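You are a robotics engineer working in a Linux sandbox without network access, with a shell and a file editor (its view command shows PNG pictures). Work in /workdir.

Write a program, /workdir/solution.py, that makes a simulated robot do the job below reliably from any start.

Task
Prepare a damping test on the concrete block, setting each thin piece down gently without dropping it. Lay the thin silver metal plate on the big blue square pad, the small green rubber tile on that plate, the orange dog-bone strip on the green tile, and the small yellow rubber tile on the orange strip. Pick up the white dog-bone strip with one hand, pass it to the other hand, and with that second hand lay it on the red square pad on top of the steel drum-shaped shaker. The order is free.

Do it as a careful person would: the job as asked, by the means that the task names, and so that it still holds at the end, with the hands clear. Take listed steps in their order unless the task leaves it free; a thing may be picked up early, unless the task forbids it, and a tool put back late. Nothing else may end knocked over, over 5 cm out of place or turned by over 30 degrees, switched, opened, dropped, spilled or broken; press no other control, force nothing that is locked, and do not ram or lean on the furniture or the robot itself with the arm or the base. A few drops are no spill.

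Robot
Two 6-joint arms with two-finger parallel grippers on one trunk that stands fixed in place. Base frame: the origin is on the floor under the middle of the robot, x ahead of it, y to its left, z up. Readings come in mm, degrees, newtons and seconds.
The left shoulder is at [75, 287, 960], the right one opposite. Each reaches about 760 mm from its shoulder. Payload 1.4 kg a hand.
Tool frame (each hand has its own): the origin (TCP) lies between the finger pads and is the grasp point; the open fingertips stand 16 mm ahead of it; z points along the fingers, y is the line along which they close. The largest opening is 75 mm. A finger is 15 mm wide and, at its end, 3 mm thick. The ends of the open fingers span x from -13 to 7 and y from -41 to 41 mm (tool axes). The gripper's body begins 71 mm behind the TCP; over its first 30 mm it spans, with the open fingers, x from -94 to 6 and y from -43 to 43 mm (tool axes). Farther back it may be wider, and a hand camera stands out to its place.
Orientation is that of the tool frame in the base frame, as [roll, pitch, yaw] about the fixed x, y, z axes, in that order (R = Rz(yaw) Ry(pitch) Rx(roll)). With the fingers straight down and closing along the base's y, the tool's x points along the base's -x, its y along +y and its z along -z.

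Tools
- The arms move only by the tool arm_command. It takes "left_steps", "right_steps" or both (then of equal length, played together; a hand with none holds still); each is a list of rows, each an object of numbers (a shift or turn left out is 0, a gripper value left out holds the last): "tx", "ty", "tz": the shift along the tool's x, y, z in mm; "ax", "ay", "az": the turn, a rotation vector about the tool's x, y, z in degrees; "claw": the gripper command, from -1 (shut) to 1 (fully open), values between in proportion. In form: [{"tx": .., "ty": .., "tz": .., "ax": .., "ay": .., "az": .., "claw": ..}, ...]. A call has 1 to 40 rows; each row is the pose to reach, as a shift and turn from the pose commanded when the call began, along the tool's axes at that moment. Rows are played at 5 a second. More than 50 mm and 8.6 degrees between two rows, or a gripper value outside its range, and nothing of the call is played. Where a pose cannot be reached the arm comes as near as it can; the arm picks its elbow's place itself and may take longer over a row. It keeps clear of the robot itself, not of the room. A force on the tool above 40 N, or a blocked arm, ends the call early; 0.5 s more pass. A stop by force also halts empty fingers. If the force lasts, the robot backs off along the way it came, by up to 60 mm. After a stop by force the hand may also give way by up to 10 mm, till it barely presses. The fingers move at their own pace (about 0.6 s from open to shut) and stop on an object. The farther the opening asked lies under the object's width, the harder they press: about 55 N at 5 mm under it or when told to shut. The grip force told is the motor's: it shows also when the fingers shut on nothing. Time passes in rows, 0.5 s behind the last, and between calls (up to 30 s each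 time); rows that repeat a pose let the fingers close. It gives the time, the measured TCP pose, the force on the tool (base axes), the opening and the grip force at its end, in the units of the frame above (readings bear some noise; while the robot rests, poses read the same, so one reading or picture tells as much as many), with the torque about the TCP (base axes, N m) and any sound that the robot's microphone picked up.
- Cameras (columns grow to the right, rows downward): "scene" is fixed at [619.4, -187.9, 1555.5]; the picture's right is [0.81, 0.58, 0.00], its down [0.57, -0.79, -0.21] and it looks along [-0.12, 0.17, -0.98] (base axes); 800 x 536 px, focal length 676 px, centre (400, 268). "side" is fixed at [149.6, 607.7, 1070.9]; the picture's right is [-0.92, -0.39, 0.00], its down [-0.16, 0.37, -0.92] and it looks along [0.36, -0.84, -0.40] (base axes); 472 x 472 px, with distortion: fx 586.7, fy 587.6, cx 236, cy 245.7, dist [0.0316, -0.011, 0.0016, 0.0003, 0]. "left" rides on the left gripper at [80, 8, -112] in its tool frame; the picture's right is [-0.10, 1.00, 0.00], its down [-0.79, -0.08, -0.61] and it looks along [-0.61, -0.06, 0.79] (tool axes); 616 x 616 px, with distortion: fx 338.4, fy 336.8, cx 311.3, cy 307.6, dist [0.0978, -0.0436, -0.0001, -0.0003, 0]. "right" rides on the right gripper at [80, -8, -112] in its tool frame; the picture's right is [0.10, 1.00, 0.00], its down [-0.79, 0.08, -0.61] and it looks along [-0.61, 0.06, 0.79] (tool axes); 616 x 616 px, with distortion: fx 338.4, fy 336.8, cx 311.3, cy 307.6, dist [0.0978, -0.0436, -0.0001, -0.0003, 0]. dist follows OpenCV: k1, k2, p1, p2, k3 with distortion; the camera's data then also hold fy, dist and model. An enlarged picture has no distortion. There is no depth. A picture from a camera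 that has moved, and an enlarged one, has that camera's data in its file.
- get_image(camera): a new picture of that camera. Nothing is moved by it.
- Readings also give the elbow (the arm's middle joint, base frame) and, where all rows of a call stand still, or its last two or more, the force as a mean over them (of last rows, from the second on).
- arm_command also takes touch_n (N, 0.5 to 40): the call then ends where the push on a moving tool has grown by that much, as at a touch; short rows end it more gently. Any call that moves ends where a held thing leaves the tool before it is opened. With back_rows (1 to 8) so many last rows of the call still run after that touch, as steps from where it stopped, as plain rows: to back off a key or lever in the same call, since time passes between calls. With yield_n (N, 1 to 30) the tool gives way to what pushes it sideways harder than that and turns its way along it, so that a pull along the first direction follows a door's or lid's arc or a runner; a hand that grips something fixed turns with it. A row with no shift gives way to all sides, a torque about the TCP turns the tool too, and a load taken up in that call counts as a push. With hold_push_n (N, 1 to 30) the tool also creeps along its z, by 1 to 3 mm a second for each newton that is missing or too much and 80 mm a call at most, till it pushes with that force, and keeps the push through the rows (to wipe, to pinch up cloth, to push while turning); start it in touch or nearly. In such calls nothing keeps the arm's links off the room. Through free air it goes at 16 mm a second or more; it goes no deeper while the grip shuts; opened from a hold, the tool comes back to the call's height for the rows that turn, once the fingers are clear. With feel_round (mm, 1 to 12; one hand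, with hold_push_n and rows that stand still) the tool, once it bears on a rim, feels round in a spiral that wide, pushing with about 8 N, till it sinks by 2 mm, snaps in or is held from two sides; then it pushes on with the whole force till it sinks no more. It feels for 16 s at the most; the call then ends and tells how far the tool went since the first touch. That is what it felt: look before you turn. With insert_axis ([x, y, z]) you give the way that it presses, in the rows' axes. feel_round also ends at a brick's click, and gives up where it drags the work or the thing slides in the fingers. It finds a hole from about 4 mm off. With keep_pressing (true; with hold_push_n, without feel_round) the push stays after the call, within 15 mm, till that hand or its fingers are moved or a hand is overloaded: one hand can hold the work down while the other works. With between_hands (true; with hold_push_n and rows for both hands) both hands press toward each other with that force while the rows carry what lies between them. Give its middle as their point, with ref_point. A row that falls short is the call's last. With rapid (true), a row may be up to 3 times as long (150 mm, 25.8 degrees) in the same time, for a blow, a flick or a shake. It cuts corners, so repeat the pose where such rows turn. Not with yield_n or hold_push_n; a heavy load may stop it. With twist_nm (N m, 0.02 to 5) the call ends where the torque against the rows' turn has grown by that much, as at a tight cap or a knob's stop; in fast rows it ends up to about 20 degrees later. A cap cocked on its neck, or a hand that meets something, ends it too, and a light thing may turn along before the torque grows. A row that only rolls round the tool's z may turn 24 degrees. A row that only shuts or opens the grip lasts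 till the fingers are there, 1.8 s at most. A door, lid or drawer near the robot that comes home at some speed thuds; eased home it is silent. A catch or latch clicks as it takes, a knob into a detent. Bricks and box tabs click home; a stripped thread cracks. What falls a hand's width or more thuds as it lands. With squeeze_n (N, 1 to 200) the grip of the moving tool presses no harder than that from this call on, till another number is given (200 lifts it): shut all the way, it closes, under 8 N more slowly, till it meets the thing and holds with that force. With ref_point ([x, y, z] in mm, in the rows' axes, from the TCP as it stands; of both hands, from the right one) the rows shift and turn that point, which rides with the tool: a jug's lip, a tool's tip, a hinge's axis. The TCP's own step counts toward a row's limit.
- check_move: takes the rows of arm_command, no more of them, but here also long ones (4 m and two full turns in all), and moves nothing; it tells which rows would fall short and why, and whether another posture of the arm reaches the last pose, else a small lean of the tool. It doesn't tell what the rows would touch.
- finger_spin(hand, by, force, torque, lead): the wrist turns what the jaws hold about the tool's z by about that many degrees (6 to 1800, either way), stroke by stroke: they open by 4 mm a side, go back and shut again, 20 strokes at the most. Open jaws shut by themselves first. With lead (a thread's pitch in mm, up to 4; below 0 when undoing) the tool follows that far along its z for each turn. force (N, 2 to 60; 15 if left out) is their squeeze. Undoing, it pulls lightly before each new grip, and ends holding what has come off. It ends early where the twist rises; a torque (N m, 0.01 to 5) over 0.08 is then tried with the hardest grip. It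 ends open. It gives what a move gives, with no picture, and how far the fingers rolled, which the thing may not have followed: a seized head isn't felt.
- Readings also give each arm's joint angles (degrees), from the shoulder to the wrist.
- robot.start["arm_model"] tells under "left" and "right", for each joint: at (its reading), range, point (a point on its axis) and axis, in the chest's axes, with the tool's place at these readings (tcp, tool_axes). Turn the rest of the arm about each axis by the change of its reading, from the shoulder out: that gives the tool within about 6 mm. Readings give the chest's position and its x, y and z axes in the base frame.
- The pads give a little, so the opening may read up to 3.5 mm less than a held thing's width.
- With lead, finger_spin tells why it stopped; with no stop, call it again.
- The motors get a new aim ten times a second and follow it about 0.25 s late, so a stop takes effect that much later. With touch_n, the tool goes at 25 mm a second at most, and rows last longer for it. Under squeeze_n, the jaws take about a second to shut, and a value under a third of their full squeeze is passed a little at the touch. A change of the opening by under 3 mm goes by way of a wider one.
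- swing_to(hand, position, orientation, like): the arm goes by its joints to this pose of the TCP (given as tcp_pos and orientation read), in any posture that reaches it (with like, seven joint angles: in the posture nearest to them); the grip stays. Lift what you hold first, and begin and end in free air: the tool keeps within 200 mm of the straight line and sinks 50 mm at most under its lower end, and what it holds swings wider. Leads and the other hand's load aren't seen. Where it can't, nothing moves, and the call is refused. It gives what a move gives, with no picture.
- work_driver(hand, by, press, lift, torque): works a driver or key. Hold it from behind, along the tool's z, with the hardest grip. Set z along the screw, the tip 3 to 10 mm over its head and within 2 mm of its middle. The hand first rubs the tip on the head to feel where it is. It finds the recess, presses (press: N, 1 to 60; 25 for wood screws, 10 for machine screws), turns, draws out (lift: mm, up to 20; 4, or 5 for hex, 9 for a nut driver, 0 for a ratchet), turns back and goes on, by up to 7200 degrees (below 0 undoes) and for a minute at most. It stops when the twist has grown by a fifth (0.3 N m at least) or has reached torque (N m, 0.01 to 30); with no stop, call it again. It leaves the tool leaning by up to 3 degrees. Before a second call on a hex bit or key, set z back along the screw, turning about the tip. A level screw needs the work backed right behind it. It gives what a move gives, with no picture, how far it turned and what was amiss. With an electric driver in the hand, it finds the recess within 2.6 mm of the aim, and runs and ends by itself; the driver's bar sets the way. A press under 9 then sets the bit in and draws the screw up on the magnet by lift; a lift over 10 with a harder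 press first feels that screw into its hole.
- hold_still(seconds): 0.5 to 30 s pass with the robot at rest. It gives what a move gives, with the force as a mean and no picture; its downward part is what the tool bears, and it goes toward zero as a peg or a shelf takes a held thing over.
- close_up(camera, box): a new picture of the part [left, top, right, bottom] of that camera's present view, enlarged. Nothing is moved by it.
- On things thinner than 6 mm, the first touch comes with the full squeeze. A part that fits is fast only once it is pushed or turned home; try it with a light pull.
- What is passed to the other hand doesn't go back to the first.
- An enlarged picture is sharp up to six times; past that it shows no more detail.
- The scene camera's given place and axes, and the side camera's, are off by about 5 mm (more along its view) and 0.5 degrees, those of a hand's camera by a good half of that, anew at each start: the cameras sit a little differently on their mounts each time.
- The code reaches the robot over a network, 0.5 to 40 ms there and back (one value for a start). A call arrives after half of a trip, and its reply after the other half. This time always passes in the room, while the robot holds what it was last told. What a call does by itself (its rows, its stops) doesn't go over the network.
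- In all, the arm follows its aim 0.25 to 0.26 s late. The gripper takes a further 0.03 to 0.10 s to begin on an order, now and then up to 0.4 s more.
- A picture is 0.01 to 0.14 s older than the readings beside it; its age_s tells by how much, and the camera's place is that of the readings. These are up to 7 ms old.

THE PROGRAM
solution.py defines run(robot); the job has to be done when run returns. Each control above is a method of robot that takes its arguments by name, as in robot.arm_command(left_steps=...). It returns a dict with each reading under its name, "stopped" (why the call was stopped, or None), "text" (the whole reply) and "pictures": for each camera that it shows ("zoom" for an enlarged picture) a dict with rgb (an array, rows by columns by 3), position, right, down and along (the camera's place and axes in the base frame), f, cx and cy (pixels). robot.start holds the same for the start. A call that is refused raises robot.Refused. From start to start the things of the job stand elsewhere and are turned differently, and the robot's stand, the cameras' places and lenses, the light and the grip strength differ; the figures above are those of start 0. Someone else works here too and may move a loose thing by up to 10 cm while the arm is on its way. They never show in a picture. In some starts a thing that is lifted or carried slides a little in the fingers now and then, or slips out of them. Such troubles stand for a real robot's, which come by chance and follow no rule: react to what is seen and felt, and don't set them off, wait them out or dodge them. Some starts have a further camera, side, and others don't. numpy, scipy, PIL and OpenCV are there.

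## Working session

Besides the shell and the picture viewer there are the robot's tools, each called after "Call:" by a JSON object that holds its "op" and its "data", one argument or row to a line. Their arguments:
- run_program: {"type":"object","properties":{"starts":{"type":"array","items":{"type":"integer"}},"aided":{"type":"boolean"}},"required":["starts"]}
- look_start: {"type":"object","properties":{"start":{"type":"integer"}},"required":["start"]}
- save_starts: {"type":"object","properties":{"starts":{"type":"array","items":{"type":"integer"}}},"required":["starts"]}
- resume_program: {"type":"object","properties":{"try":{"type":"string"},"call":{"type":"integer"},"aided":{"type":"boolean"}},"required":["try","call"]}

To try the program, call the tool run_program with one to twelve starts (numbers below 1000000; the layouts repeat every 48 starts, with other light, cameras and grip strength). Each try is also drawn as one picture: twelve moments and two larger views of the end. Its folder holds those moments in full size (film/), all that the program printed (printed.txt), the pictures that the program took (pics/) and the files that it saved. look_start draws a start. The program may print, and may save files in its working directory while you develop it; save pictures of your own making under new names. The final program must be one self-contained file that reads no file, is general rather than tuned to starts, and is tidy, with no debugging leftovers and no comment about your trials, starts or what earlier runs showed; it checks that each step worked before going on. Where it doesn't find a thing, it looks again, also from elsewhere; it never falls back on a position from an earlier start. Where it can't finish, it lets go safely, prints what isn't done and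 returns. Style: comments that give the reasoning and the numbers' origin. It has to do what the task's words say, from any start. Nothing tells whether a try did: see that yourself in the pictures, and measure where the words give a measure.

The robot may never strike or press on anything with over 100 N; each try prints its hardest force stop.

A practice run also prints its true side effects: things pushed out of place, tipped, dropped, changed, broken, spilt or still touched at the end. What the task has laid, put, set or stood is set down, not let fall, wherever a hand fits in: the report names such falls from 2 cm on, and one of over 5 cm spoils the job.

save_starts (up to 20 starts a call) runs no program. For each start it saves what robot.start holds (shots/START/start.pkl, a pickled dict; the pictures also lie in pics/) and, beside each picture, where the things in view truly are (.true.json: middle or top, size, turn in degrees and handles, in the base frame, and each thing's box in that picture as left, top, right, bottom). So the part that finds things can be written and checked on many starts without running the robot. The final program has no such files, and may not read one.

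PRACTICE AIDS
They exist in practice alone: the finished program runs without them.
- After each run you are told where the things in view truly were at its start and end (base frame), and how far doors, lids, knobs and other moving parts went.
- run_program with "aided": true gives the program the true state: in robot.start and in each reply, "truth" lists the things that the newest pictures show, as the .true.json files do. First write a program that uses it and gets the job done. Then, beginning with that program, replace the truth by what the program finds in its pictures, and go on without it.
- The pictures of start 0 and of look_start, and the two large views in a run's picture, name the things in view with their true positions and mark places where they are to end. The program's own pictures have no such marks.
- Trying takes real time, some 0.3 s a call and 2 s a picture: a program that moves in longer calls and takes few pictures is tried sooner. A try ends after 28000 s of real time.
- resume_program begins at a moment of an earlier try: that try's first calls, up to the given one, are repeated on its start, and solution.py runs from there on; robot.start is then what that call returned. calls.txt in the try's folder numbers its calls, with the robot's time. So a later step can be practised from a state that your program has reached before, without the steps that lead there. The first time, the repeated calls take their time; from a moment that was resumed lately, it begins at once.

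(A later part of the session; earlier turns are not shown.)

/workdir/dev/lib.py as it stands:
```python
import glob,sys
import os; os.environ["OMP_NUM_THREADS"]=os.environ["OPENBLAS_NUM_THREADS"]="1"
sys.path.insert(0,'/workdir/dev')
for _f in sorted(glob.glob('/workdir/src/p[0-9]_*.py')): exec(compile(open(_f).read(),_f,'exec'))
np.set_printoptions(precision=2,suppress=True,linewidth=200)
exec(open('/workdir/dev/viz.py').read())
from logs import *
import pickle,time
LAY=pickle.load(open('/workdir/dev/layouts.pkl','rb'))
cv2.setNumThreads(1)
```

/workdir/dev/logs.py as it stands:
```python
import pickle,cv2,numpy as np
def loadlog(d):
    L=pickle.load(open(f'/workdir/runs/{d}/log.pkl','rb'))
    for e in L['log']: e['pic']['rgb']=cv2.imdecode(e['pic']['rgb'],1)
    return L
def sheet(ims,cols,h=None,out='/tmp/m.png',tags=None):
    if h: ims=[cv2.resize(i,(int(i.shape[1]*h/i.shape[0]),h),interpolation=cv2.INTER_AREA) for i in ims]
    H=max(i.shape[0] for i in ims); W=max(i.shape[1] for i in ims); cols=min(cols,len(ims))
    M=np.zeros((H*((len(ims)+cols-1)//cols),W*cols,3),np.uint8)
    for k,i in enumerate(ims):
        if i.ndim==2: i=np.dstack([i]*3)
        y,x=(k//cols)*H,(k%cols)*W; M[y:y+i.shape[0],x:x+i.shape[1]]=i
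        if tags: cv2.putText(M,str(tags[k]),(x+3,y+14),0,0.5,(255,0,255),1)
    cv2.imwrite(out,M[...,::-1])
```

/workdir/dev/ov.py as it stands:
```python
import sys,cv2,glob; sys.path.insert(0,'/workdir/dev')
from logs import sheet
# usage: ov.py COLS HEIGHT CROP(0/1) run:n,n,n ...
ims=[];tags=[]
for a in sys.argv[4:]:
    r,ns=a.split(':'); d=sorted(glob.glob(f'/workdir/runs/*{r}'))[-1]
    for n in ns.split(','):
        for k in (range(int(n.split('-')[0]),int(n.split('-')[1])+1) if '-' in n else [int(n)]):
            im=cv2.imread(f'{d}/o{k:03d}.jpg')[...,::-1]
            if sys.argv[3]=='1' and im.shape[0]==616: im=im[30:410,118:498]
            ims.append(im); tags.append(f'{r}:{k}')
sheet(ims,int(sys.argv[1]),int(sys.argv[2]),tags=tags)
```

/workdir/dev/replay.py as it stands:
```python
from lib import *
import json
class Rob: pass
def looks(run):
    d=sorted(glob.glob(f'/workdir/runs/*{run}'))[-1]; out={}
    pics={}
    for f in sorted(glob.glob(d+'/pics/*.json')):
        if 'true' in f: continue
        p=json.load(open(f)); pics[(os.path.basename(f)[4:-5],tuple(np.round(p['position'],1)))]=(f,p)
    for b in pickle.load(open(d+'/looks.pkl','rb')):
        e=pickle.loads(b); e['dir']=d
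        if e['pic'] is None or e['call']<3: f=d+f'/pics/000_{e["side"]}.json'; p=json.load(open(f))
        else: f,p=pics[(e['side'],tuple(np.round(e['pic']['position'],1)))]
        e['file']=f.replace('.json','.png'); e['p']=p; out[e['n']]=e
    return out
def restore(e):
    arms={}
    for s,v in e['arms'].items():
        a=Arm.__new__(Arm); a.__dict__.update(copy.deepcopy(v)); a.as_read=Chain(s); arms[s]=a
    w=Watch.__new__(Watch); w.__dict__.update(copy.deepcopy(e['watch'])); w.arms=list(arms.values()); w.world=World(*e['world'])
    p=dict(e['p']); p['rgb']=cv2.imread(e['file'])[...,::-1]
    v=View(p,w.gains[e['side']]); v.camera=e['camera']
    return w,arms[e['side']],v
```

View /workdir/runs/015_start34/film.png

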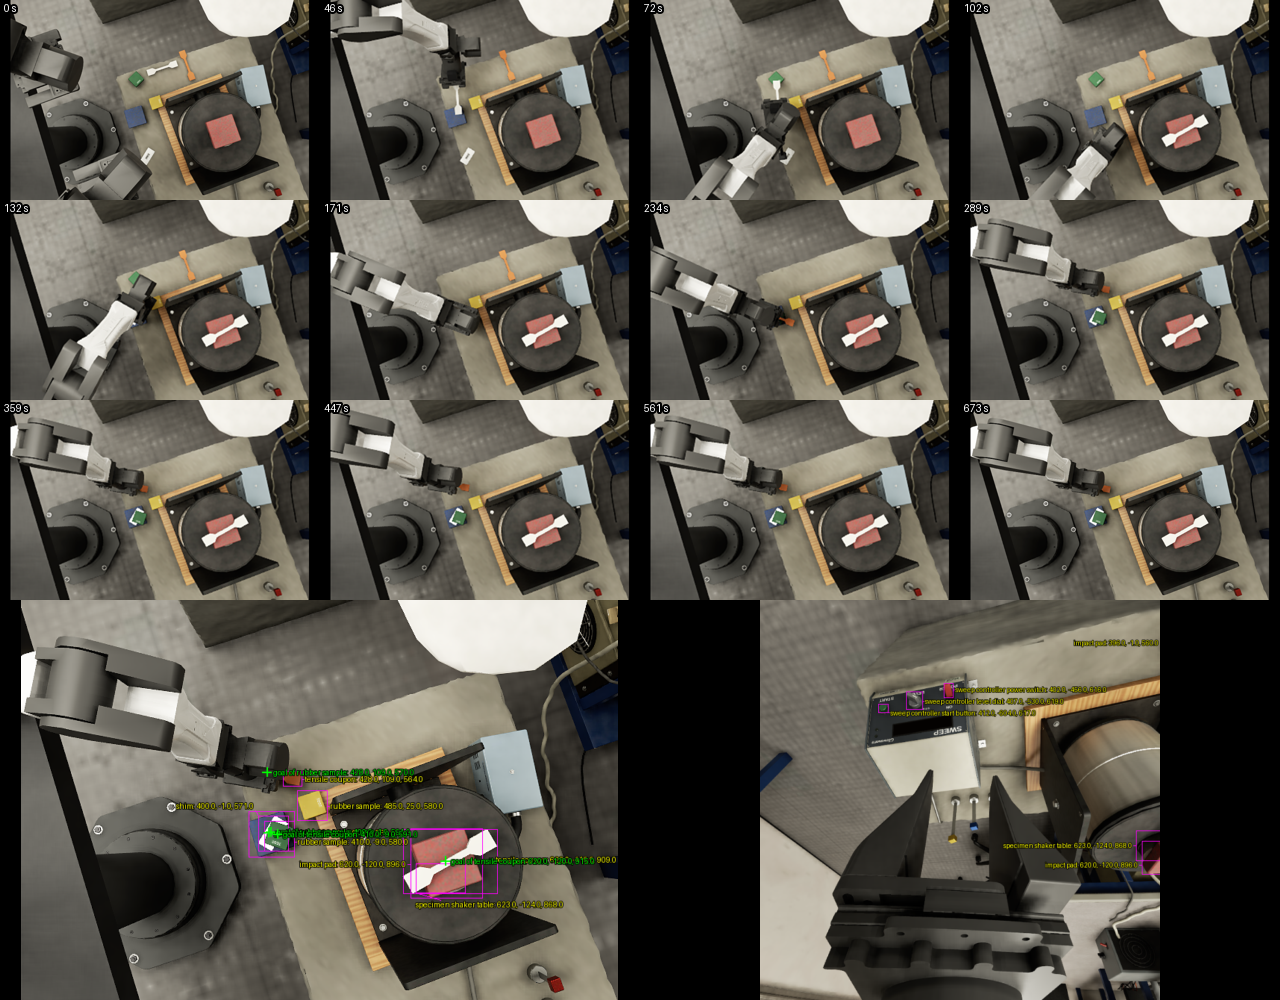

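```bash
cd /workdir && sed -n '96,222p' runs/015_start34/trace.txt | cut -c1-250 | sed 's/  */ /g'
```

```text
[ 77 152.8] == lay green left
[ 77 152.8] path least30 0.7s
[ 78 158.1] move l len314 miss[-0.9 -0. -0.4][-0. 0.2 0.1] F[ 1.5 -1.7 -2.3] w43.0
[ 79 158.1] look28S l bl1.0/0.7 ye1.0/0.7 or1.0/0.2 pl0.8/0.6 bo1.0/0.3 *gr1.0/0.8 tip[390.4 8.9 604.1] d[ 2.8 -1.4 0.7 0.1 0.2 -0. ] dhold[-0.3 0. 0.1 0.1 -0.3 -0. ] off[-4.4 1.3 28. ] lev[-0. -0.1] 1.2s
[ 80 161.5] move l len22 miss[-0.4 0.5 0.2][ 0.1 0.1 -0.3] F[ 2.8 -1.8 -2. ] w43.0
[ 81 161.5] look29 l bl1.0/0.7 ye1.0/0.6 or1.0/0.2 pl0.9/0.2 bo0.9/0.3 *gr0.9/0.8 tip[393.5 7.7 583.3] d[ 0.1 -0.9 -0.1 -0. -0.1 0.2] dhold[ 0.1 -0. 0.1 0.1 0.6 -0. ] off[-1.3 0.2 7.2] lev[-0.5 -0.1] 0.4s
[ 82 163.6] move l len3 miss[-1.2 2.2 -2.3][-0.1 0.4 0. ] F[-0.2 0.1 -1.2] w43.0
[ 83 165.3] move l len3 miss[-0.9 -0. -1.4][-0.1 0.1 0.1] F[ 2.1 -1.9 -1.7] w43.0
[ 84 167.1] move l len2 miss[-1.8 0.3 -1.1][0. 0.1 0.2] F[-2.2 2.5 2. ] w43.0
[ 85 168.9] move l len4 miss[ 3.2 -2.2 1.5][ 0.1 -0.6 -0.3] F[-1.1 0.9 2.8] w43.0
[ 87 170.7] touch l borne True calls3 miss[ 2.7 -1.5 0.3] F[-3.9 2.3 5.1]
[ 88 171.4] relax l by[-0.2 -0.7 1. ] lag[-0. -2. -1.1 -0.3 -0.3 -0.3]
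[ 89 171.4] look30 l bl1.0/0.7 ye1.0/0.6 or1.0/0.1 pl1.0/0.2 bo0.9/0.3 *gr1.0/0.7 tip[397.3 5.7 577.1] d[-0.2 -0.1 -0.1 0. -0. 0. ] dhold[-0.2 0. -0.1 -0. -1.1 0.1] off[ 2.6 -1.5 1. ] lev[ 1.5 -0.2] 0.6s
[ 90 173.1] grip l 54 -> 54.2 0.1N moved[ 0. -0.9 -0.1]
[ 91 175.8] move l len40 miss[ 0.2 0.4 -0.1][ 0. -0.1 -0. ] F[-0.3 0.3 -0.6] w54.2
[ 92 175.8] look31S l bl0.9/0.8 ye0.9/0.7 or1.0/0.3 pl0.7/0.5 gr0.9/1.0 bo0.9/0.3 tip[397.5 5.7 616.6] d[-0.2 0. 0.2 -0. 0. -0. ] 1.3s
[ 92 175.8] == pick orange left {'heading': 180.0, 'along': -16.0, 'tilt': 35.0, 'lean': 16.0, 'skew': 0.0}
[ 92 175.8] path least24 0.5s
[ 93 182.9] move l len462 miss[ 1.8 -0. 4.3][-0.2 -0.1 -0.1] F[-7.9 1.1 2.2] w21.0
[ 94 182.9] look32S l bl0.6/0.2 ye0.8/1.0 or1.0/1.0 pl0.8/0.3 gr1.0/0.6 bo0.9/0.4 tip[648.9 144.4 599.5] d[-3.3 -1.1 -0. 0.1 -0.2 0.2] 1.1s
[ 95 186.4] move l len33 miss[-1.2 1. -3.5][0.2 0.2 0.1] F[12.8 -2.1 -7.7] w21.0
[ 96 186.4] look33 l bl0.8/0.2 ye0.7/0.6 or0.9/0.9 pl0.8/0.4 gr1.0/0.4 bo0.9/0.3 tip[646. 148. 563.5] d[-0.7 -1.8 -1.2 0. 0. 0.1] 0.6s
[ 97 188.7] move l len4 miss[ 0. -1.6 1. ][-0.1 -0. 0.3] F[ 6.2 -1.1 -3.6] w21.0
[ 98 191.7] move l len13 miss[-1.1 0.5 -1.7][ 0. -0.1 -0.3] F[-5.5 1.1 5.5] w21.0
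[100 193.5] touch l borne True calls3 miss[ 1.6 0.5 -2.1] F[-8.9 0.8 5.5]
[101 193.5] look34 l bl0.7/0.2 ye0.7/0.3 or0.8/0.9 pl0.9/0.3 gr1.0/0.2 bo0.9/0.3 tip[648.1 145.7 552.4] d[-2.4 -2.4 -0.6 0.2 -0.1 0. ] 0.5s
[102 195.2] grip l 0 -> 6.6 52.8N moved[ 0.5 -1.4 0.8]
[103 197.9] move l len30 miss[ -8.7 0.9 -10.1][ 1.1 0.2 -0.6] F[ 9.4 -1. -6.2] w6.6
[104 197.9] look35 l bl0.8/0.2 ye0.7/1.0 pl0.8/0.4 gr0.9/0.6 bo1.0/0.3 *or0.6/0.5 tip[641. 147.7 569.8] d[ 2.6 -0. 1.5 -0.2 0.2 -0.1] dhold[-2.1 -0. 2.4 0. 1.5 0.2] fits(6, 2) off[240.4 124. -18.9] lev[ -1.6 -14.7] 1.8s
[104 197.9] == lay orange left
[104 197.9] path least16 0.8s
[105 209.6] move l len434 miss[-1.8 1.9 -3.1][0.1 0.5 0.1] F[ 0.1 -0.4 -3. ] w6.5
[106 209.6] look36S l bl0.9/0.8 ye1.0/1.0 pl0.9/0.4 gr1.0/0.6 bo1.0/0.4 *or0.7/0.4 tip[385.1 23.2 615.8] d[ 1.4 4.3 -0.7 -0.1 0.1 -0.2] dhold[ 0.3 -0. 0.1 0.1 0.1 0. ] fits(6, 5) off[ 0.5 7.7 26.4] lev[0.5 0.2] 1.4s
[107 213.1] move l len21 miss[ 0.6 0.7 -0.3][0. 0.1 0.1] F[ 0.7 -0.6 -4.6] w6.5
[108 213.1] look37 l bl0.9/0.7 ye1.0/1.0 pl0.9/0.3 gr1.0/0.5 bo0.9/0.4 *or0.7/0.4 tip[385.8 16.7 595.6] d[-0.6 0.2 0.3 0.1 0. -0. ] dhold[-0. -0. 0.2 0.1 -0.2 -0. ] fits(6, 1) off[1.1 1.3 6.5] lev[0.2 0.2] 1.2s
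[109 216.0] move l len2 miss[ 1.8 -1.4 0.4][-0. -0.4 -0.1] F[-0.2 0.9 -0.6] w6.5
[110 217.8] move l len2 miss[ 0.4 -1.7 3. ][ 0.1 -0.1 0. ] F[0.6 0.3 0.3] w6.5
[111 219.5] move l len3 miss[ 0.9 -2. 0.3][-0. -0.2 -0.1] F[ 0.3 0. -2. ] w6.5
[112 221.2] move l len6 miss[ 4.4 -2.9 4. ][-0. -0.7 -0.3] F[-1.5 1. 4.6] w6.5
[114 223.1] touch l borne True calls3 miss[ 5. -4. 3.] F[-4.1 2.9 9.2]
[115 223.8] relax l by[ 0.8 -1.3 1.6] lag[-0.5 -3.4 -2.4 0.1 -0.2 -0.7]
[116 223.8] look38 l bl1.0/0.7 ye1.0/1.0 pl0.9/0.3 gr1.0/0.5 bo0.9/0.4 *or0.7/0.5 tip[390.1 11.5 593.2] d[-0.1 0.3 -0.3 -0. -0. -0. ] dhold[ 0.2 -0. 0. 0.2 0.2 -0. ] fits(6, 3) off[ 5.1 -3.6 4.6] lev[-1.5 0.4] 1.5s
[117 227.1] move l len7 miss[ 1.7 -1.4 2.1][ 0.1 -0.4 0.1] F[-0.1 0.6 -1.3] w6.6
[118 227.1] look39 l bl0.9/0.7 ye1.0/1.0 pl0.9/0.3 gr1.0/0.5 bo0.9/0.4 *or0.7/0.5 tip[386.8 15.2 597.7] d[ 0.1 0.5 -0. -0. 0. 0. ] dhold[ 0.1 -0. -0.4 0.3 -0.5 0. ] off[1.6 0.2 8.3] lev[0. 0.4] 0.5s
[119 229.4] move l len4 miss[ 3.4 -2.2 2.6][ 0.1 -0.6 -0.2] F[ 0.4 -1.1 -1.6] w6.6
[120 231.1] move l len5 miss[ 0. -0.1 0.9][-0.2 -0.1 -0. ] F[-0.2 0.3 -2.2] w6.6
[121 232.8] move l len6 miss[ 3.8 -3.5 3.2][ 0.1 -0.8 -0.2] F[-2.2 1.2 4.9] w6.6
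[123 234.6] touch l borne True calls3 miss[ 4.7 -4.2 2.5] F[-4.3 2.7 9. ]
[124 235.3] relax l by[ 1. -0.8 1.6] lag[-0.7 -2.2 -2.7 0.9 -0.2 -0.9]
[125 235.3] look40 l bl0.9/0.7 ye1.0/1.0 pl0.7/0.3 gr0.6/0.5 bo0.9/0.4 *or0.7/0.5 tip[389.5 10.2 592.9] d[ 0. -0.9 -0.3 0.1 -0. 0.1] dhold[-0.1 -0. -0.1 0.4 0.1 -0. ] off[ 4.4 -4.7 3.8] lev[-1.1 0.6] 0.6s
[126 237.7] move l len7 miss[-0.7 -1.2 1.6][ 0.1 -0.1 0.1] F[-1.3 1. 0.2] w6.6
[127 237.7] look41 l bl0.9/0.7 ye0.9/1.0 pl0.8/0.3 gr0.7/0.5 bo0.9/0.4 *or0.8/0.4 tip[384.7 15.5 597.6] d[ 0.2 0.9 -0.2 -0.1 0. -0.1] dhold[-0.2 0. -0.2 0.4 -0.1 0. ] off[-0.3 0.5 8. ] lev[-0. 0.5] 0.6s
[128 240.2] move l len3 miss[ 3.1 -1.4 1. ][-0.1 -0.2 -0.2] F[ 0.5 -1.6 1.4] w6.6
[129 242.0] move l len4 miss[ 0.4 -2.1 0.5][ 0.2 -0.3 0.2] F[-0.4 0.9 1.5] w6.6
[130 243.7] move l len2 miss[-0.1 -0.5 0.4][ 0.1 0.1 -0. ] F[-0.5 1. -0.9] w6.6
[131 245.4] move l len5 miss[ 4.3 -3.3 3.2][ 0.1 -0.8 -0.3] F[-1.1 0.2 4. ] w6.6
[133 247.2] touch l borne True calls3 miss[ 5.2 -4.2 2.3] F[-1.4 1.1 7.1]
[134 248.0] relax l by[ 0.6 -1.5 1.5] lag[-0.6 -1.7 -1.7 0.4 -0.4 -0.9]
[135 248.0] look42 l bl0.9/0.7 ye1.0/1.0 pl0.7/0.3 gr0.5/0.5 bo0.8/0.4 *or0.8/0.5 tip[391.1 11.2 592.7] d[ 0.2 1.4 0.1 -0.1 -0. -0.1] dhold[ 0.1 0.1 -0.4 0.7 -0.2 0. ] off[ 6.3 -3.5 3.2] lev[-1.3 0.7] 0.5s
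[136 250.2] move l len8 miss[ 0.2 -2.5 0.9][ 0.3 -0.3 -0.2] F[ 0.1 0. -0.4] w6.6
[137 250.2] look43 l bl0.9/0.7 ye0.9/1.0 pl0.8/0.2 gr0.5/0.5 bo0.9/0.4 *or0.9/0.5 tip[383.6 12. 597.3] d[ 0. -1.3 -0.4 0.1 -0. 0.1] dhold[-0.3 0.1 -0.4 0.9 -0.3 -0. ] off[-1.1 -3.1 7.1] lev[-0.1 1.4] 0.5s
[138 252.5] move l len6 miss[-0.3 -0.8 -0.3][-0. -0. 0.] F[0. 0.9 1.2] w6.6
[139 254.3] move l len5 miss[ 1.2 -0.7 2.6][-0. -0.2 -0.2] F[-3.1 1.6 5.9] w6.6
[140 255.2] touch l borne True calls2 miss[ 1.8 -0.9 1.8] F[-5.9 4.7 11.2]
[141 255.9] relax l by[ 1.3 -0.7 1.2] lag[-0.2 -1.8 -1.5 0.8 -0.3 -0.8]
[142 255.9] look44 l bl0.9/0.7 ye1.0/1.0 pl0.8/0.3 gr0.5/0.5 bo0.8/0.4 *or1.0/0.5 tip[385.9 13.5 592.6] d[ 0.3 -0.9 -0.1 0.1 -0. 0.1] dhold[ 0.1 0.1 -0.7 0.9 -0.6 -0. ] off[ 1.3 -1.4 1.9] lev[0.1 1. ] 0.5s
[143 257.4] grip l 18.0 -> 17.7 0.1N moved[ 0.8 -1. 0.4]
[144 260.2] move l len40 miss[ 0.5 -2.3 1.6][ 0.1 -0.2 0.1] F[ 2. -1.4 1.9] w17.7
[145 260.2] look45S l bl0.9/0.8 ye1.0/1.0 pl0.8/0.4 gr0.8/0.8 or1.0/1.0 bo0.9/0.5 tip[386.4 12.4 633.7] d[ 1.3 0.8 -0.3 -0.1 0.1 -0.1] ye->[484. 28.3 572. ][-2.5 0.9 0. -0. -0. -0.7] gr->[406.6 -3.8 572. ][ 8.3 -0.4 0. -0. -0. 0.2] 1.
[145 260.2] == clear_away orange
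[145 260.2] == pick orange left {'heading': 180.0, 'along': -47.0, 'tilt': 15.0, 'lean': 0.0, 'skew': 0.0}
[145 260.2] path least40 0.0s
[146 265.4] move l len82 miss[-0.4 -1.4 0.3][ 0.1 -0.1 -0.2] F[-0.5 0. -0.5] w36.5
[147 265.4] look46S l bl0.9/0.8 ye0.9/0.8 pl0.8/0.4 gr0.9/0.7 or1.0/1.0 bo0.9/0.3 tip[362.1 30.5 642.1] d[ 0.6 -0.3 0.6 -0. 0.1 0. ] 1.2s
[148 268.7] move l len41 miss[-0.3 0.1 0.6][-0.1 0.1 -0.1] F[ 2. -1.3 -1.7] w36.5
[149 268.7] look47 l bl1.0/0.6 ye1.0/0.5 pl0.6/0.1 gr0.9/0.4 or1.0/1.0 bo0.9/0.3 tip[363.9 33. 601.2] d[ 0. 1.1 0.1 -0. -0. -0.1] 0.5s
[150 271.6] move l len13 miss[-0.5 -0.6 -0.4][0.1 0.1 0.1] F[-1.9 2. 3. ] w36.5
[154 275.3] touch l borne False calls5 miss[ -2.1 0. -11.5] F[-1.8 2.2 2.2]
[155 276.0] relax l by[ 1.7 -1.1 0.9] lag[-0. -1.2 -1.2 0.4 -0.1 -0.5]
[156 276.0] look48 l bl1.0/0.5 ye1.0/0.4 gr0.8/0.4 or0.9/1.0 bo0.9/0.2 tip[363.6 31.2 577.2] d[-0.6 0.4 0.1 0. -0.1 -0.1] 0.4s
[157 277.5] grip l 0 -> 22.9 51.9N moved[ 1. -2. 0.]
[158 279.9] move l len30 miss[ 0.5 1.1 -1.5][-0. 0.2 -0.1] F[-0.3 -0.5 -0.1] w22.9
[159 279.9] look49 l bl1.0/0.7 ye0.8/0.7 pl0.8/0.5 gr0.9/0.1 bo0.9/0.3 *or0.9/0.7 tip[364.1 30.7 605.7] d[ 0.5 -0.8 -0.2 0. 0. 0.1] dhold[-0.6 -0.4 0.4 0.3 -0.1 0.4] off[-5. 2.9 29.1] lev[-0.3 0.4] 0.4s
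[159 279.9] == put_away orange left
[159 279.9] path least29 0.0s
[160 282.9] move l len109 miss[-1.2 -0.1 1.9][ 0.3 0.1 -0.2] F[-1.8 1.4 1.3] w22.9
[161 282.9] look50S l bl0.9/0.6 ye1.0/0.1 pl0.9/0.6 gr1.0/0.9 bo0.9/0.2 *or0.8/0.7 tip[379.7 137.9 611.1] d[-0.8 -0.3 -0.5 0.1 -0.2 0.1] dhold[-0.2 0.2 0. 0. 0. -0.2] off[ 15.6 117. 34.5] lev[-0.2 0.5] 0.9s
[161 282.9] path least16 0.0s
[162 286.1] move l len44 miss[-0. -0.2 -0.3][-0. -0. 0.1] F[ 0.4 -0.3 0.1] w22.9
[163 286.1] look51S l bl0.8/0.5 ye1.0/0.2 pl0.9/0.4 gr0.9/0.6 *or0.9/0.7 tip[380.5 139.1 566.5] d[ 0.3 0.4 -0. 0. 0. -0. ] dhold[ 0.3 0. 0. -0.1 -0.2 0.1] off[ 16.1 119.1 -10.2] lev[ 0.1 -0. ] 0.8s
[164 289.0] move l len21 miss[-0.5 0.9 5.1][-0.1 0.7 -0.1] F[-0.4 -0.1 3.9] w22.9
[165 289.0] look52 l bl0.8/0.5 pl0.9/0.4 gr0.9/0.4 *or0.9/0.7 tip[380.4 139.4 550.9] d[-0.2 -0.1 -0.5 0. -0. -0. ] dhold[ 0.6 -0. 0.1 0. -0.3 0.1] off[ 15.5 119.7 -26.2] lev[ 0.9 -0. ] 0.4s
[166 291.1] move l len8 miss[-1.9 -0.1 7.4][0. 1.1 0.2] F[-0.4 0.2 6.4] w22.9
[167 292.8] move l len8 miss[-1.4 0.2 7.5][ 0.1 1.2 -0.1] F[-1.1 0.8 7.7] w23.1
[168 294.6] move l len8 miss[-1.8 -0.3 7.4][0.1 1.2 0.1] F[0.3 1.3 6.8] w23.1
[169 296.9] move l len12 miss[-1.5 2.1 10.8][ 0.1 1.8 -0.1] F[-5. 2.9 21.3] w23.1
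[171 298.7] touch l borne True calls3 miss[-1.9 1.7 10.6] F[-5.8 2.7 25.5]
[172 299.4] relax l by[ 0.4 -1.3 2.3] lag[-0.1 3. -1.6 -4.4 0.4 -0.2]
[173 299.4] look53 l bl0.8/0.5 pl1.0/0.4 gr0.9/0.4 *or0.9/0.7 tip[380.4 139.5 550.9] d[-0. 0.7 0.1 -0. 0. -0.1] dhold[ 0.3 0. 0.2 -0. -0.1 0. ] off[ 15.4 119.8 -27.2] lev[2.5 0.3] 0.4s
[174 301.7] move l len10 miss[-1.9 0.5 5.4][0.1 0.8 0. ] F[-1. 0.6 8.2] w23.1
[175 301.7] look54 l bl0.8/0.5 pl0.9/0.4 gr0.9/0.4 *or1.0/0.8 tip[380.8 139. 550.6] d[-0.4 0.4 -0.2 0. -0.1 -0. ] dhold[ 0.2 -0. 0.1 0. -0. 0. ] off[ 15.3 119.5 -25.9] lev[0.8 0.2] 0.5s
[176 304.0] move l len8 miss[-1.4 1.3 7.8][ 0.1 1. -0.1] F[-1.4 0.7 11.7] w23.1
[177 305.7] move l len8 miss[-1.6 0.9 7.8][0. 1.4 0.1] F[-3.4 3.1 10.6] w23.1
[178 307.4] move l len8 miss[-1.5 1.3 7.7][-0. 1.4 -0. ] F[-4. 3.1 12.7] w23.1
[179 309.7] move l len13 miss[-2.2 0.9 11.2][ 0.1 1.9 -0. ] F[-2.7 2.3 24.7] w23.1
[181 311.6] touch l borne True calls3 miss[-2.3 1.2 10.5] F[-5.6 3.9 30.6]
[182 312.3] relax l by[ 1. -0.2 2.5] lag[-0. 7.2 -2.6 -8.6 0.7 -0.2]
[183 312.3] look55 l bl0.8/0.5 pl1.0/0.4 gr0.9/0.4 *or0.9/0.8 tip[380.4 139.5 550.9] d[ 0.3 0.2 -0.1 0. 0. -0. ] dhold[ 0.1 0. 0.1 0. -0. -0. ] off[ 15. 120. -26.7] lev[2.2 0.2] 0.3s
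[184 314.6] move l len9 miss[-1.7 0.6 6.1][0. 1.2 0.1] F[0.5 0.2 8.3] w23.1
[185 314.6] look56 l bl0.8/0.5 pl0.9/0.4 gr0.9/0.4 *or1.0/0.8 tip[380.4 139.4 550.7] d[ 0.2 0.7 -0.1 -0. 0. -0.1] dhold[ 0.1 0. 0.1 0.1 0. -0. ] off[ 14.8 120. -25.9] lev[1.2 0.1] 0.5s
[186 316.8] move l len8 miss[-1.7 1.8 7.9][-0. 1.5 0. ] F[-3.7 2.3 13.8] w23.1
[187 318.7] move l len8 miss[-1.8 1.9 7.8][-0. 1.5 0. ] F[-3.9 2.6 14.4] w23.1
[188 320.6] move l len8 miss[-1.8 2. 7.8][0.1 1.4 0. ] F[-2.4 1.1 13.7] w23.1
[189 322.9] move l len13 miss[-2.7 1.6 11.3][-0.1 2.2 0. ] F[-4.9 5.3 29.2] w23.1
[191 324.8] touch l borne True calls3 miss[-2.7 2. 10.4] F[-3.9 3.5 33.5]
[192 325.5] relax l by[0.9 0.1 2.5] lag[ -0.1 11.4 -2.2 -12.8 0.7 -0.2]
[193 325.5] look57 l bl0.8/0.5 pl0.9/0.4 gr0.9/0.4 *or0.9/0.7 tip[380.3 139.9 551.1] d[-0.3 -0.1 -0.3 0. -0. 0. ] dhold[ 0. 0. 0. -0. -0. -0.] off[ 14.8 120.3 -27. ] lev[3. 0.1] 0.4s
[194 328.1] move l len12 miss[-1.7 1.6 6.1][0.1 1.4 0.1] F[-2.8 2.5 12.9] w23.1
[195 328.1] look58 l bl0.8/0.5 pl1.0/0.4 gr0.9/0.4 *or0.9/0.8 tip[380.4 139.8 551.1] d[ 0.2 -0. -0.1 0. 0. -0. ] dhold[ 0.1 -0. 0.1 0. 0. 0. ] off[ 14.6 120.4 -25.7] lev[1.4 0.1] 0.5s
[196 330.3] move l len9 miss[-1.5 2.6 7.8][ 0. 1.5 -0. ] F[-2. 0.7 14. ] w23.1
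[197 332.0] move l len8 miss[-1.9 1.3 8. ][0.1 1.3 0.1] F[ 0.4 0.7 15.4] w23.1
[198 333.7] move l len8 miss[-2. 1.6 7.8][0. 1.7 0.1] F[-3.5 3.4 18.2] w23.1
[199 336.0] move l len13 miss[-3.1 1.7 11.1][0.1 2.4 0.1] F[-3.5 4.4 32.5] w23.1
[201 337.9] !! arm_command stopped in row 2 (left hand): the force on the tool passed its limit at 40 N (the readings are from after the stop); the commanded pose is now the measured one []
[201 337.9] TROUBLE the left arm was stopped: stopped in row 2 (left hand): the force on the tool passed its limit at 40 N (the readings are from after the stop); the commanded pose is now the measured one
[201 337.9] TROUBLE the left arm was stopped: stopped in row 2 (left hand): the force on the tool passed its limit at 40 N (the readings are from after the stop); the commanded pose is now the measured one
[201 337.9] PRINT Setback: the left arm was stopped: stopped in row 2 (left hand): the force on the tool passed its limit at 40 N (the readings are from after the stop); the commanded pose is now the measured one.
```

```bash
cd /workdir && sed -n '1,48p' runs/015_start38/trace.txt | cut -c1-260 | sed 's/  */ /g'; echo ...; grep -n "==\|TROUBLE\|!!" runs/015_start38/trace.txt | cut -c1-130 | sed -n '8,200p' | grep -v "TROUBLE the white\|TROUBLE the green" | head -40
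```

```text
[ 2 1.7] look0S - re1.0/1.0 bl1.0/1.0 ye0.8/1.0 or1.0/1.0 wh1.0/1.0 pl0.9/1.0 bo1.0/0.5 re->[ 423.3 -530.5 886. ][ 2.4 2.3 -0. -0. -0. -0.2] bl->[ 369.3 -284.4 550. ] ye->[ 430.5 -330.6 572. ] or->[ 548.1 -348.8 550. ] wh->[ 528.4 -242.6 550. ] pl-
[ 2 1.7] look1S l or1.0/0.1 wh1.0/1.0 tip[ 299.2 292.3 1002.8] d[ 0.1 -7.4 1.7 0.3 0.9 -1.6] 1.3s
[ 2 1.7] look2S r re0.2/0.2 bl1.0/1.0 ye0.8/1.0 or1.0/0.4 wh0.8/1.0 pl0.8/1.0 bo0.9/0.4 tip[ 257.2 -416. 1010.4] d[ -0.7 -13.7 -5.2 1.8 -1.7 -2.2] 1.8s
[ 2 1.7] == hunt green
[ 2 1.7] path least99 0.0s
[ 3 16.0] move l len107 miss[1.4 0.5 0.1][-0.2 -0.1 0. ] F[2.3 1.4 1.7] w75.2
[ 4 16.0] look3S - re1.0/1.0 bl1.0/1.0 ye0.9/1.0 or1.0/1.0 wh1.0/1.0 pl0.9/1.0 bo1.0/0.5 1.8s
[ 5 16.0] look4S - re0.6/0.9 bl1.0/1.0 ye0.9/1.0 or0.9/1.0 wh0.9/1.0 pl0.9/1.0 bo1.0/0.6 1.6s
[ 5 16.0] path least28 0.0s
[ 6 23.4] move r len389 miss[ 1. 0. -1.3][-0.1 0.2 0.1] F[ 1.2 -0.3 -2.3] w75.0
[ 7 23.4] look5S r bl1.0/1.0 ye0.9/0.9 or1.0/1.0 wh0.9/0.2 pl0.9/1.0 bo1.0/0.3 tip[ 322.4 -277.3 650.6] d[ 2.5 -7.7 -2.5 -0.9 -0.2 0.5] 1.2s
[ 7 23.4] path least31 0.0s
[ 8 27.4] move r len157 miss[ 1.3 -0.8 1.2][-0.5 -0.1 -0.1] F[0.9 0.6 1.5] w75.0
[ 9 27.4] look6S r pl1.0/0.7 bo1.0/0.3 tip[ 238.4 -406.9 650.6] d[ 3.4 -2.4 -0.3 0.3 -0. -0.1] 0.9s
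[ 9 27.4] path least30 0.4s
[ 10 32.9] move r len410 miss[1.2 0.8 3.6][-0.2 -0. 0. ] F[ 2.4 0.6 -1.1] w75.0
[ 11 32.9] look7S r bl1.0/0.5 ye1.0/1.0 or1.0/1.0 wh1.0/0.7 bo1.0/0.5 tip[ 535.2 -268.1 650.9] d[ 0.3 1.1 3.8 0. 0. -0.2] 1.3s
[ 11 32.9] path least-4 3.5s
[ 12 42.8] !! arm_command stopped in row 22 (right hand): the force on the tool passed its limit at 40 N (the readings are from after the stop); the commanded pose is now the measured one []
[ 12 42.8] TROUBLE the right arm was stopped: stopped in row 22 (right hand): the force on the tool passed its limit at 40 N (the readings are from after the stop); the commanded pose is now the measured one
[ 12 42.8] PRINT Setback: the right arm was stopped: stopped in row 22 (right hand): the force on the tool passed its limit at 40 N (the readings are from after the stop); the commanded pose is now the measured one.
[ 13 43.7] grip r 86.9 -> 74.9 0.1N moved[0. 0. 0.]
[ 15 44.5] look8S r pl1.0/0.6 bo1.0/0.3 tip[ 211.2 -461.6 811.8] d[ 0.7 -0.5 -0.3 0.1 0.2 0.3] 0.8s
[ 15 44.5] == pick white left {'heading': 180.0, 'along': -53.0, 'tilt': 60.0, 'lean': 0.0, 'skew': 0.0}
[ 15 44.5] path least-3 0.0s
[ 16 52.7] move r len323 miss[-1.8 0.4 -3.4][0.1 0.8 0.3] F[ 0.3 -1.2 -0.7] w75.0
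[ 16 52.7] path least40 0.0s
[ 17 58.3] move l len719 miss[ 0.7 1.1 -1.4][-0.1 0.1 0.1] F[-0.1 0.9 1.6] w37.2
[ 18 58.3] look9S l bl0.1/0.3 ye0.5/1.0 or0.1/0.9 wh0.2/0.9 bo0.3/0.2 tip[ 484.4 -192.9 576.9] d[15.3 -1.1 -3. 0.6 -0.8 0.3] 1.8s
[ 18 58.3] TROUBLE the white piece is not to be seen in its place
[ 18 58.3] PRINT Setback: the white piece is not to be seen in its place.
[ 18 58.3] == pick white left {'heading': 180.0, 'along': -47.0, 'tilt': 60.0, 'lean': 0.0, 'skew': 0.0}
[ 18 58.3] path least23 0.0s
[ 19 65.3] move l len34 miss[-2.2 5.9 -8.7][-0. 0.7 0. ] F[-2. 1.7 1.7] w37.2
[ 20 65.3] look10S l ye0.8/0.8 or0.5/0.9 wh0.4/1.0 bo0.3/0.2 tip[ 504.9 -199.9 594.8] d[-3.2 8.5 7.5 -0.9 0.3 -1. ] or->[ 546.9 -350.6 550. ][-0.1 2.7 0. 0. -0. 1.4] 1.5s
[ 20 65.3] TROUBLE the white piece is not to be seen in its place
[ 20 65.3] PRINT Setback: the white piece is not to be seen in its place.
[ 20 65.3] == pick white left {'heading': 180.0, 'along': -53.0, 'tilt': 55.0, 'lean': 0.0, 'skew': 0.0}
[ 20 65.3] path least37 0.0s
[ 21 71.2] move l len38 miss[-0.8 2.3 -5.3][0.1 0.6 0.1] F[ 3.1 -2.3 -2.2] w37.2
[ 22 71.2] look11S l bl0.9/0.5 ye0.6/1.0 or0.7/0.9 wh0.5/1.0 bo0.3/0.2 tip[ 470.9 -174.9 584.3] d[ 0.5 1.3 -0.2 -0.2 0.4 -0.1] bl->[ 367.9 -281.5 550. ][ 0.7 4. -0. 0. 0. 0.5] or->[ 547.8 -352.5 550. ][-2. 0.6 0. 0. -0. -2. ] wh->[ 527. -
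[ 23 76.0] move l len40 miss[0.1 0.3 0. ][-0. 0.2 0.1] F[ 2.2 -1.6 -2. ] w37.2
[ 24 76.0] look12 l bl0.4/0.3 ye0.8/1.0 or0.5/0.5 wh0.4/0.9 bo0.2/0.1 tip[ 490.4 -200.7 563.8] d[-1.1 1.6 0. -0.2 -0.1 -0.2] 0.5s
[ 24 76.0] TROUBLE the white piece is not to be seen in its place
[ 24 76.0] PRINT Setback: the white piece is not to be seen in its place.
[ 25 77.7] grip l 49.2 -> 49.0 0.1N moved[ 1.7 -0.3 -0.2]
[ 26 80.5] move l len40 miss[-1.2 3.3 -5.2][-0.1 0.6 -0. ] F[ 0.1 -0.6 -0.9] w49.0
[ 27 80.5] look13S l bl1.0/0.3 ye0.9/1.0 or0.6/0.9 wh0.5/1.0 bo0.2/0.2 tip[ 488.7 -196.8 598.1] d[ 0.6 -0.6 -0.5 0.1 0.2 0.1] 1.6s
...
38:[ 20  65.3] == pick  white left {'heading': 180.0, 'along': -53.0, 'tilt': 55.0, 'lean': 0.0, 'skew': 0.0}
49:[ 27  80.5] == pick  white left {'heading': 180.0, 'along': -47.0, 'tilt': 55.0, 'lean': 0.0, 'skew': 0.0}
60:[ 34  95.3] == pick  white left {'heading': 180.0, 'along': -53.0, 'tilt': 50.0, 'lean': 0.0, 'skew': 0.0}
76:[ 48 119.4] == pick  white left {'heading': 180.0, 'along': -47.0, 'tilt': 50.0, 'lean': 0.0, 'skew': 0.0}
95:[ 65 151.3] == pick  white left {'heading': 180.0, 'along': -53.0, 'tilt': 45.0, 'lean': -8.0, 'skew': 10.0}
113:[ 82 183.8] == pick  plate right {'heading': 0.0, 'along': 0.0, 'tilt': 0.0, 'lean': 0.0, 'skew': 0.0}
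128:[ 94 208.4] == lay plate right
142:[106 227.0] == hunt green
167:[121 283.9] == hunt green
192:[136 340.9] == hunt green
217:[151 397.5] == hunt green
242:[166 453.0] == hunt green
267:[181 509.2] == hunt green
292:[196 566.0] == hunt green
317:[211 622.3] == hunt green
343:[226 678.4] == pick  white left {'heading': 180.0, 'along': -47.0, 'tilt': 60.0, 'lean': 0.0, 'skew': 0.0}
356:[234 704.8] == pick  white left {'heading': 180.0, 'along': -53.0, 'tilt': 55.0, 'lean': 0.0, 'skew': 0.0}
367:[241 721.8] == pick  white left {'heading': 180.0, 'along': -53.0, 'tilt': 60.0, 'lean': 0.0, 'skew': 0.0}
378:[248 738.0] == pick  white left {'heading': 180.0, 'along': -47.0, 'tilt': 55.0, 'lean': 0.0, 'skew': 0.0}
389:[255 752.7] == pick  white left {'heading': 180.0, 'along': -53.0, 'tilt': 50.0, 'lean': -8.0, 'skew': 10.0}
407:[272 783.6] == pick  white left {'heading': 180.0, 'along': -47.0, 'tilt': 50.0, 'lean': -8.0, 'skew': 10.0}
434:[300 831.8] == hunt green
459:[315 889.4] == hunt green
472:[323 911.6] == hunt green
475:[324 911.6] == hunt green
478:[325 911.6] == hunt green
481:[326 911.6] == hunt green
484:[327 911.6] == hunt green
487:[328 911.6] == hunt green
490:[329 911.6] == finish 
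493:[330 911.6] == finish 
496:[331 911.6] == finish 
499:[332 911.6] == finish 
502:[333 911.6] == finish 
505:[334 911.6] == finish 
```

View /workdir/runs/015_start38/film.png

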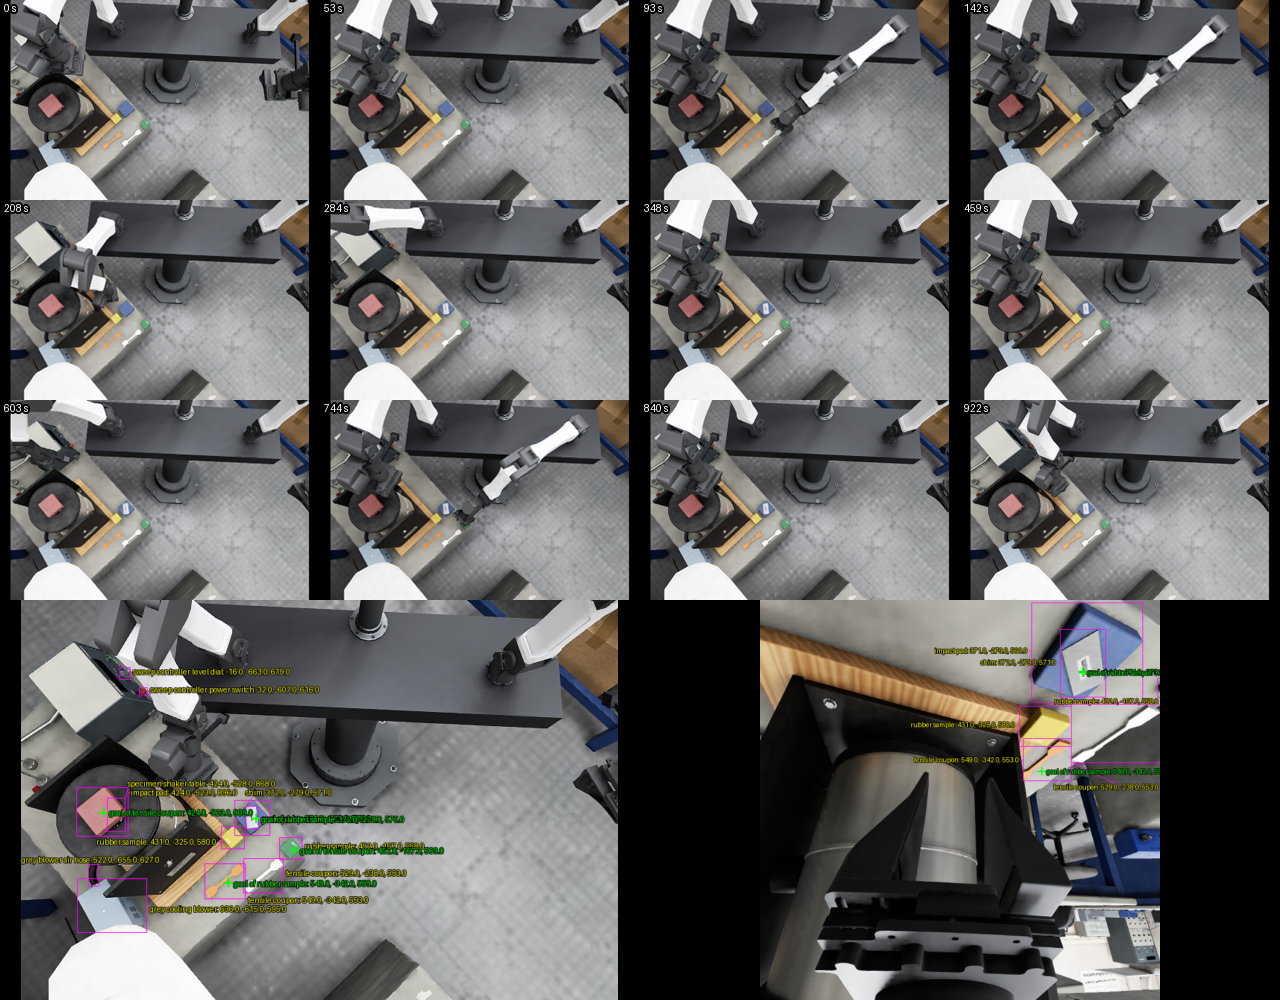

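```bash
cd /workdir && cat dev/rp.py && python3 dev/ov.py 3 420 1 015_start38:0,7,9,10,11,12
```

```text
from replay import *
# usage: rp.py COLS HEIGHT CROP run:n,n,a-b ...
ims=[];tags=[]
for a in sys.argv[4:]:
    r,ns=a.split(':'); E=looks(r)
    for n in ns.split(','):
      for k in (range(int(n.split('-')[0]),int(n.split('-')[1])+1) if '-' in n else [int(n)]):
        if k not in E: continue
        e=E[k]; w,arm,v=restore(e); before=arm.tool(); P0=dict(w.world.pieces); h0=arm.hold if arm.load else None; t0=time.time()
        items=w.update(v,e['cov'],arm,e['seeking'])
        s=f'{r}:{k}{"S" if e["seeking"] else " "} '+' '.join(f'{i.name[:2]}{i.support:.1f}/{i.seen:.1f}' for i in items if i.seen>.1)+f' d{untwist(inv(before@pose(TIP))@arm.tool()@pose(TIP)).round(1)}'
        for n,M in w.world.pieces.items():
            d=untwist(inv(P0[n])@M) if n in P0 else None
            if d is None or norm(d)>2.5: s+=f' {n[:2]}->{M[:3,3].round(1)}'+('' if d is None else f'{d.round(1)}')
        s+=''.join(f' LOST {n}' for n in P0 if n not in w.world.pieces)
        if h0 is not None: s+=f' dhold{untwist(inv(h0)@arm.hold).round(1)}'
        print(s,'%.1fs'%(time.time()-t0))
        im=draw(v,items,[solid_hull(s,1) for s in w.world.rig]+[h for o in w.arms if o is not arm for h in o.hulls()]+hand_hulls(arm.tool(),arm.opening))
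        if sys.argv[3]=='1': im=im[30:410,118:498]
        if sys.argv[3]=='2': im=im[160:360,208:408]
        ims.append(im); tags.append(f'{r}:{k}')
sheet(ims,int(sys.argv[1]),int(sys.argv[2]),tags=tags)
```

View /tmp/m.png

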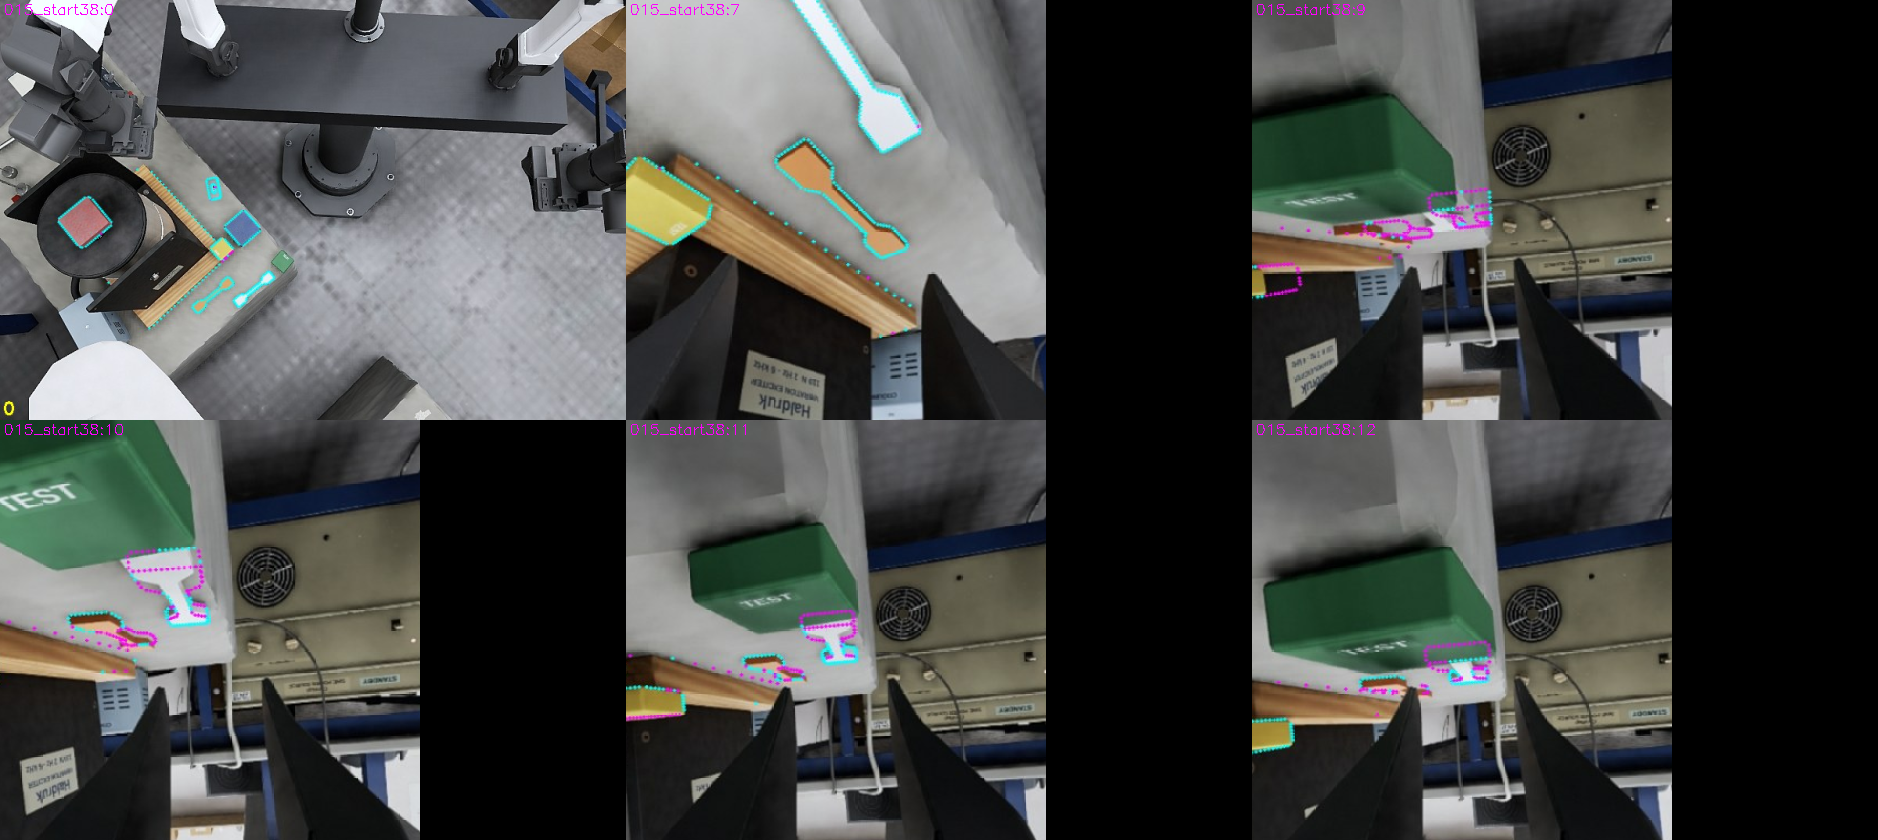

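```bash
cd /workdir && cat dev/replay.py && ls runs/015_start38/pics | head -20 | tr '\n' ' '
```

```text
from lib import *
import json
class Rob: pass
def looks(run):
    d=sorted(glob.glob(f'/workdir/runs/*{run}'))[-1]; out={}
    pics={}
    for f in sorted(glob.glob(d+'/pics/*.json')):
        if 'true' in f: continue
        p=json.load(open(f)); pics[(os.path.basename(f)[4:-5],tuple(np.round(p['position'],1)))]=(f,p)
    for b in pickle.load(open(d+'/looks.pkl','rb')):
        e=pickle.loads(b); e['dir']=d
        if e['pic'] is None or e['call']<3: f=d+f'/pics/000_{e["side"]}.json'; p=json.load(open(f))
        else: f,p=pics[(e['side'],tuple(np.round(e['pic']['position'],1)))]
        e['file']=f.replace('.json','.png'); e['p']=p; out[e['n']]=e
    return out
def restore(e):
    arms={}
    for s,v in e['arms'].items():
        a=Arm.__new__(Arm); a.__dict__.update(copy.deepcopy(v)); a.as_read=Chain(s); arms[s]=a
    w=Watch.__new__(Watch); w.__dict__.update(copy.deepcopy(e['watch'])); w.arms=list(arms.values()); w.world=World(*e['world'])
    p=dict(e['p']); p['rgb']=cv2.imread(e['file'])[...,::-1]
    v=View(p,w.gains[e['side']]); v.camera=e['camera']
    return w,arms[e['side']],v
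000_left.json 000_left.png 000_right.json 000_right.png 000_scene.json 000_scene.png 000_side.json 000_side.png 005_scene.json 005_scene.png 006_side.json 006_side.png 009_right.json 009_right.png 011_right.json 011_right.png 014_right.json 014_right.png 019_right.json 019_right.png 
```

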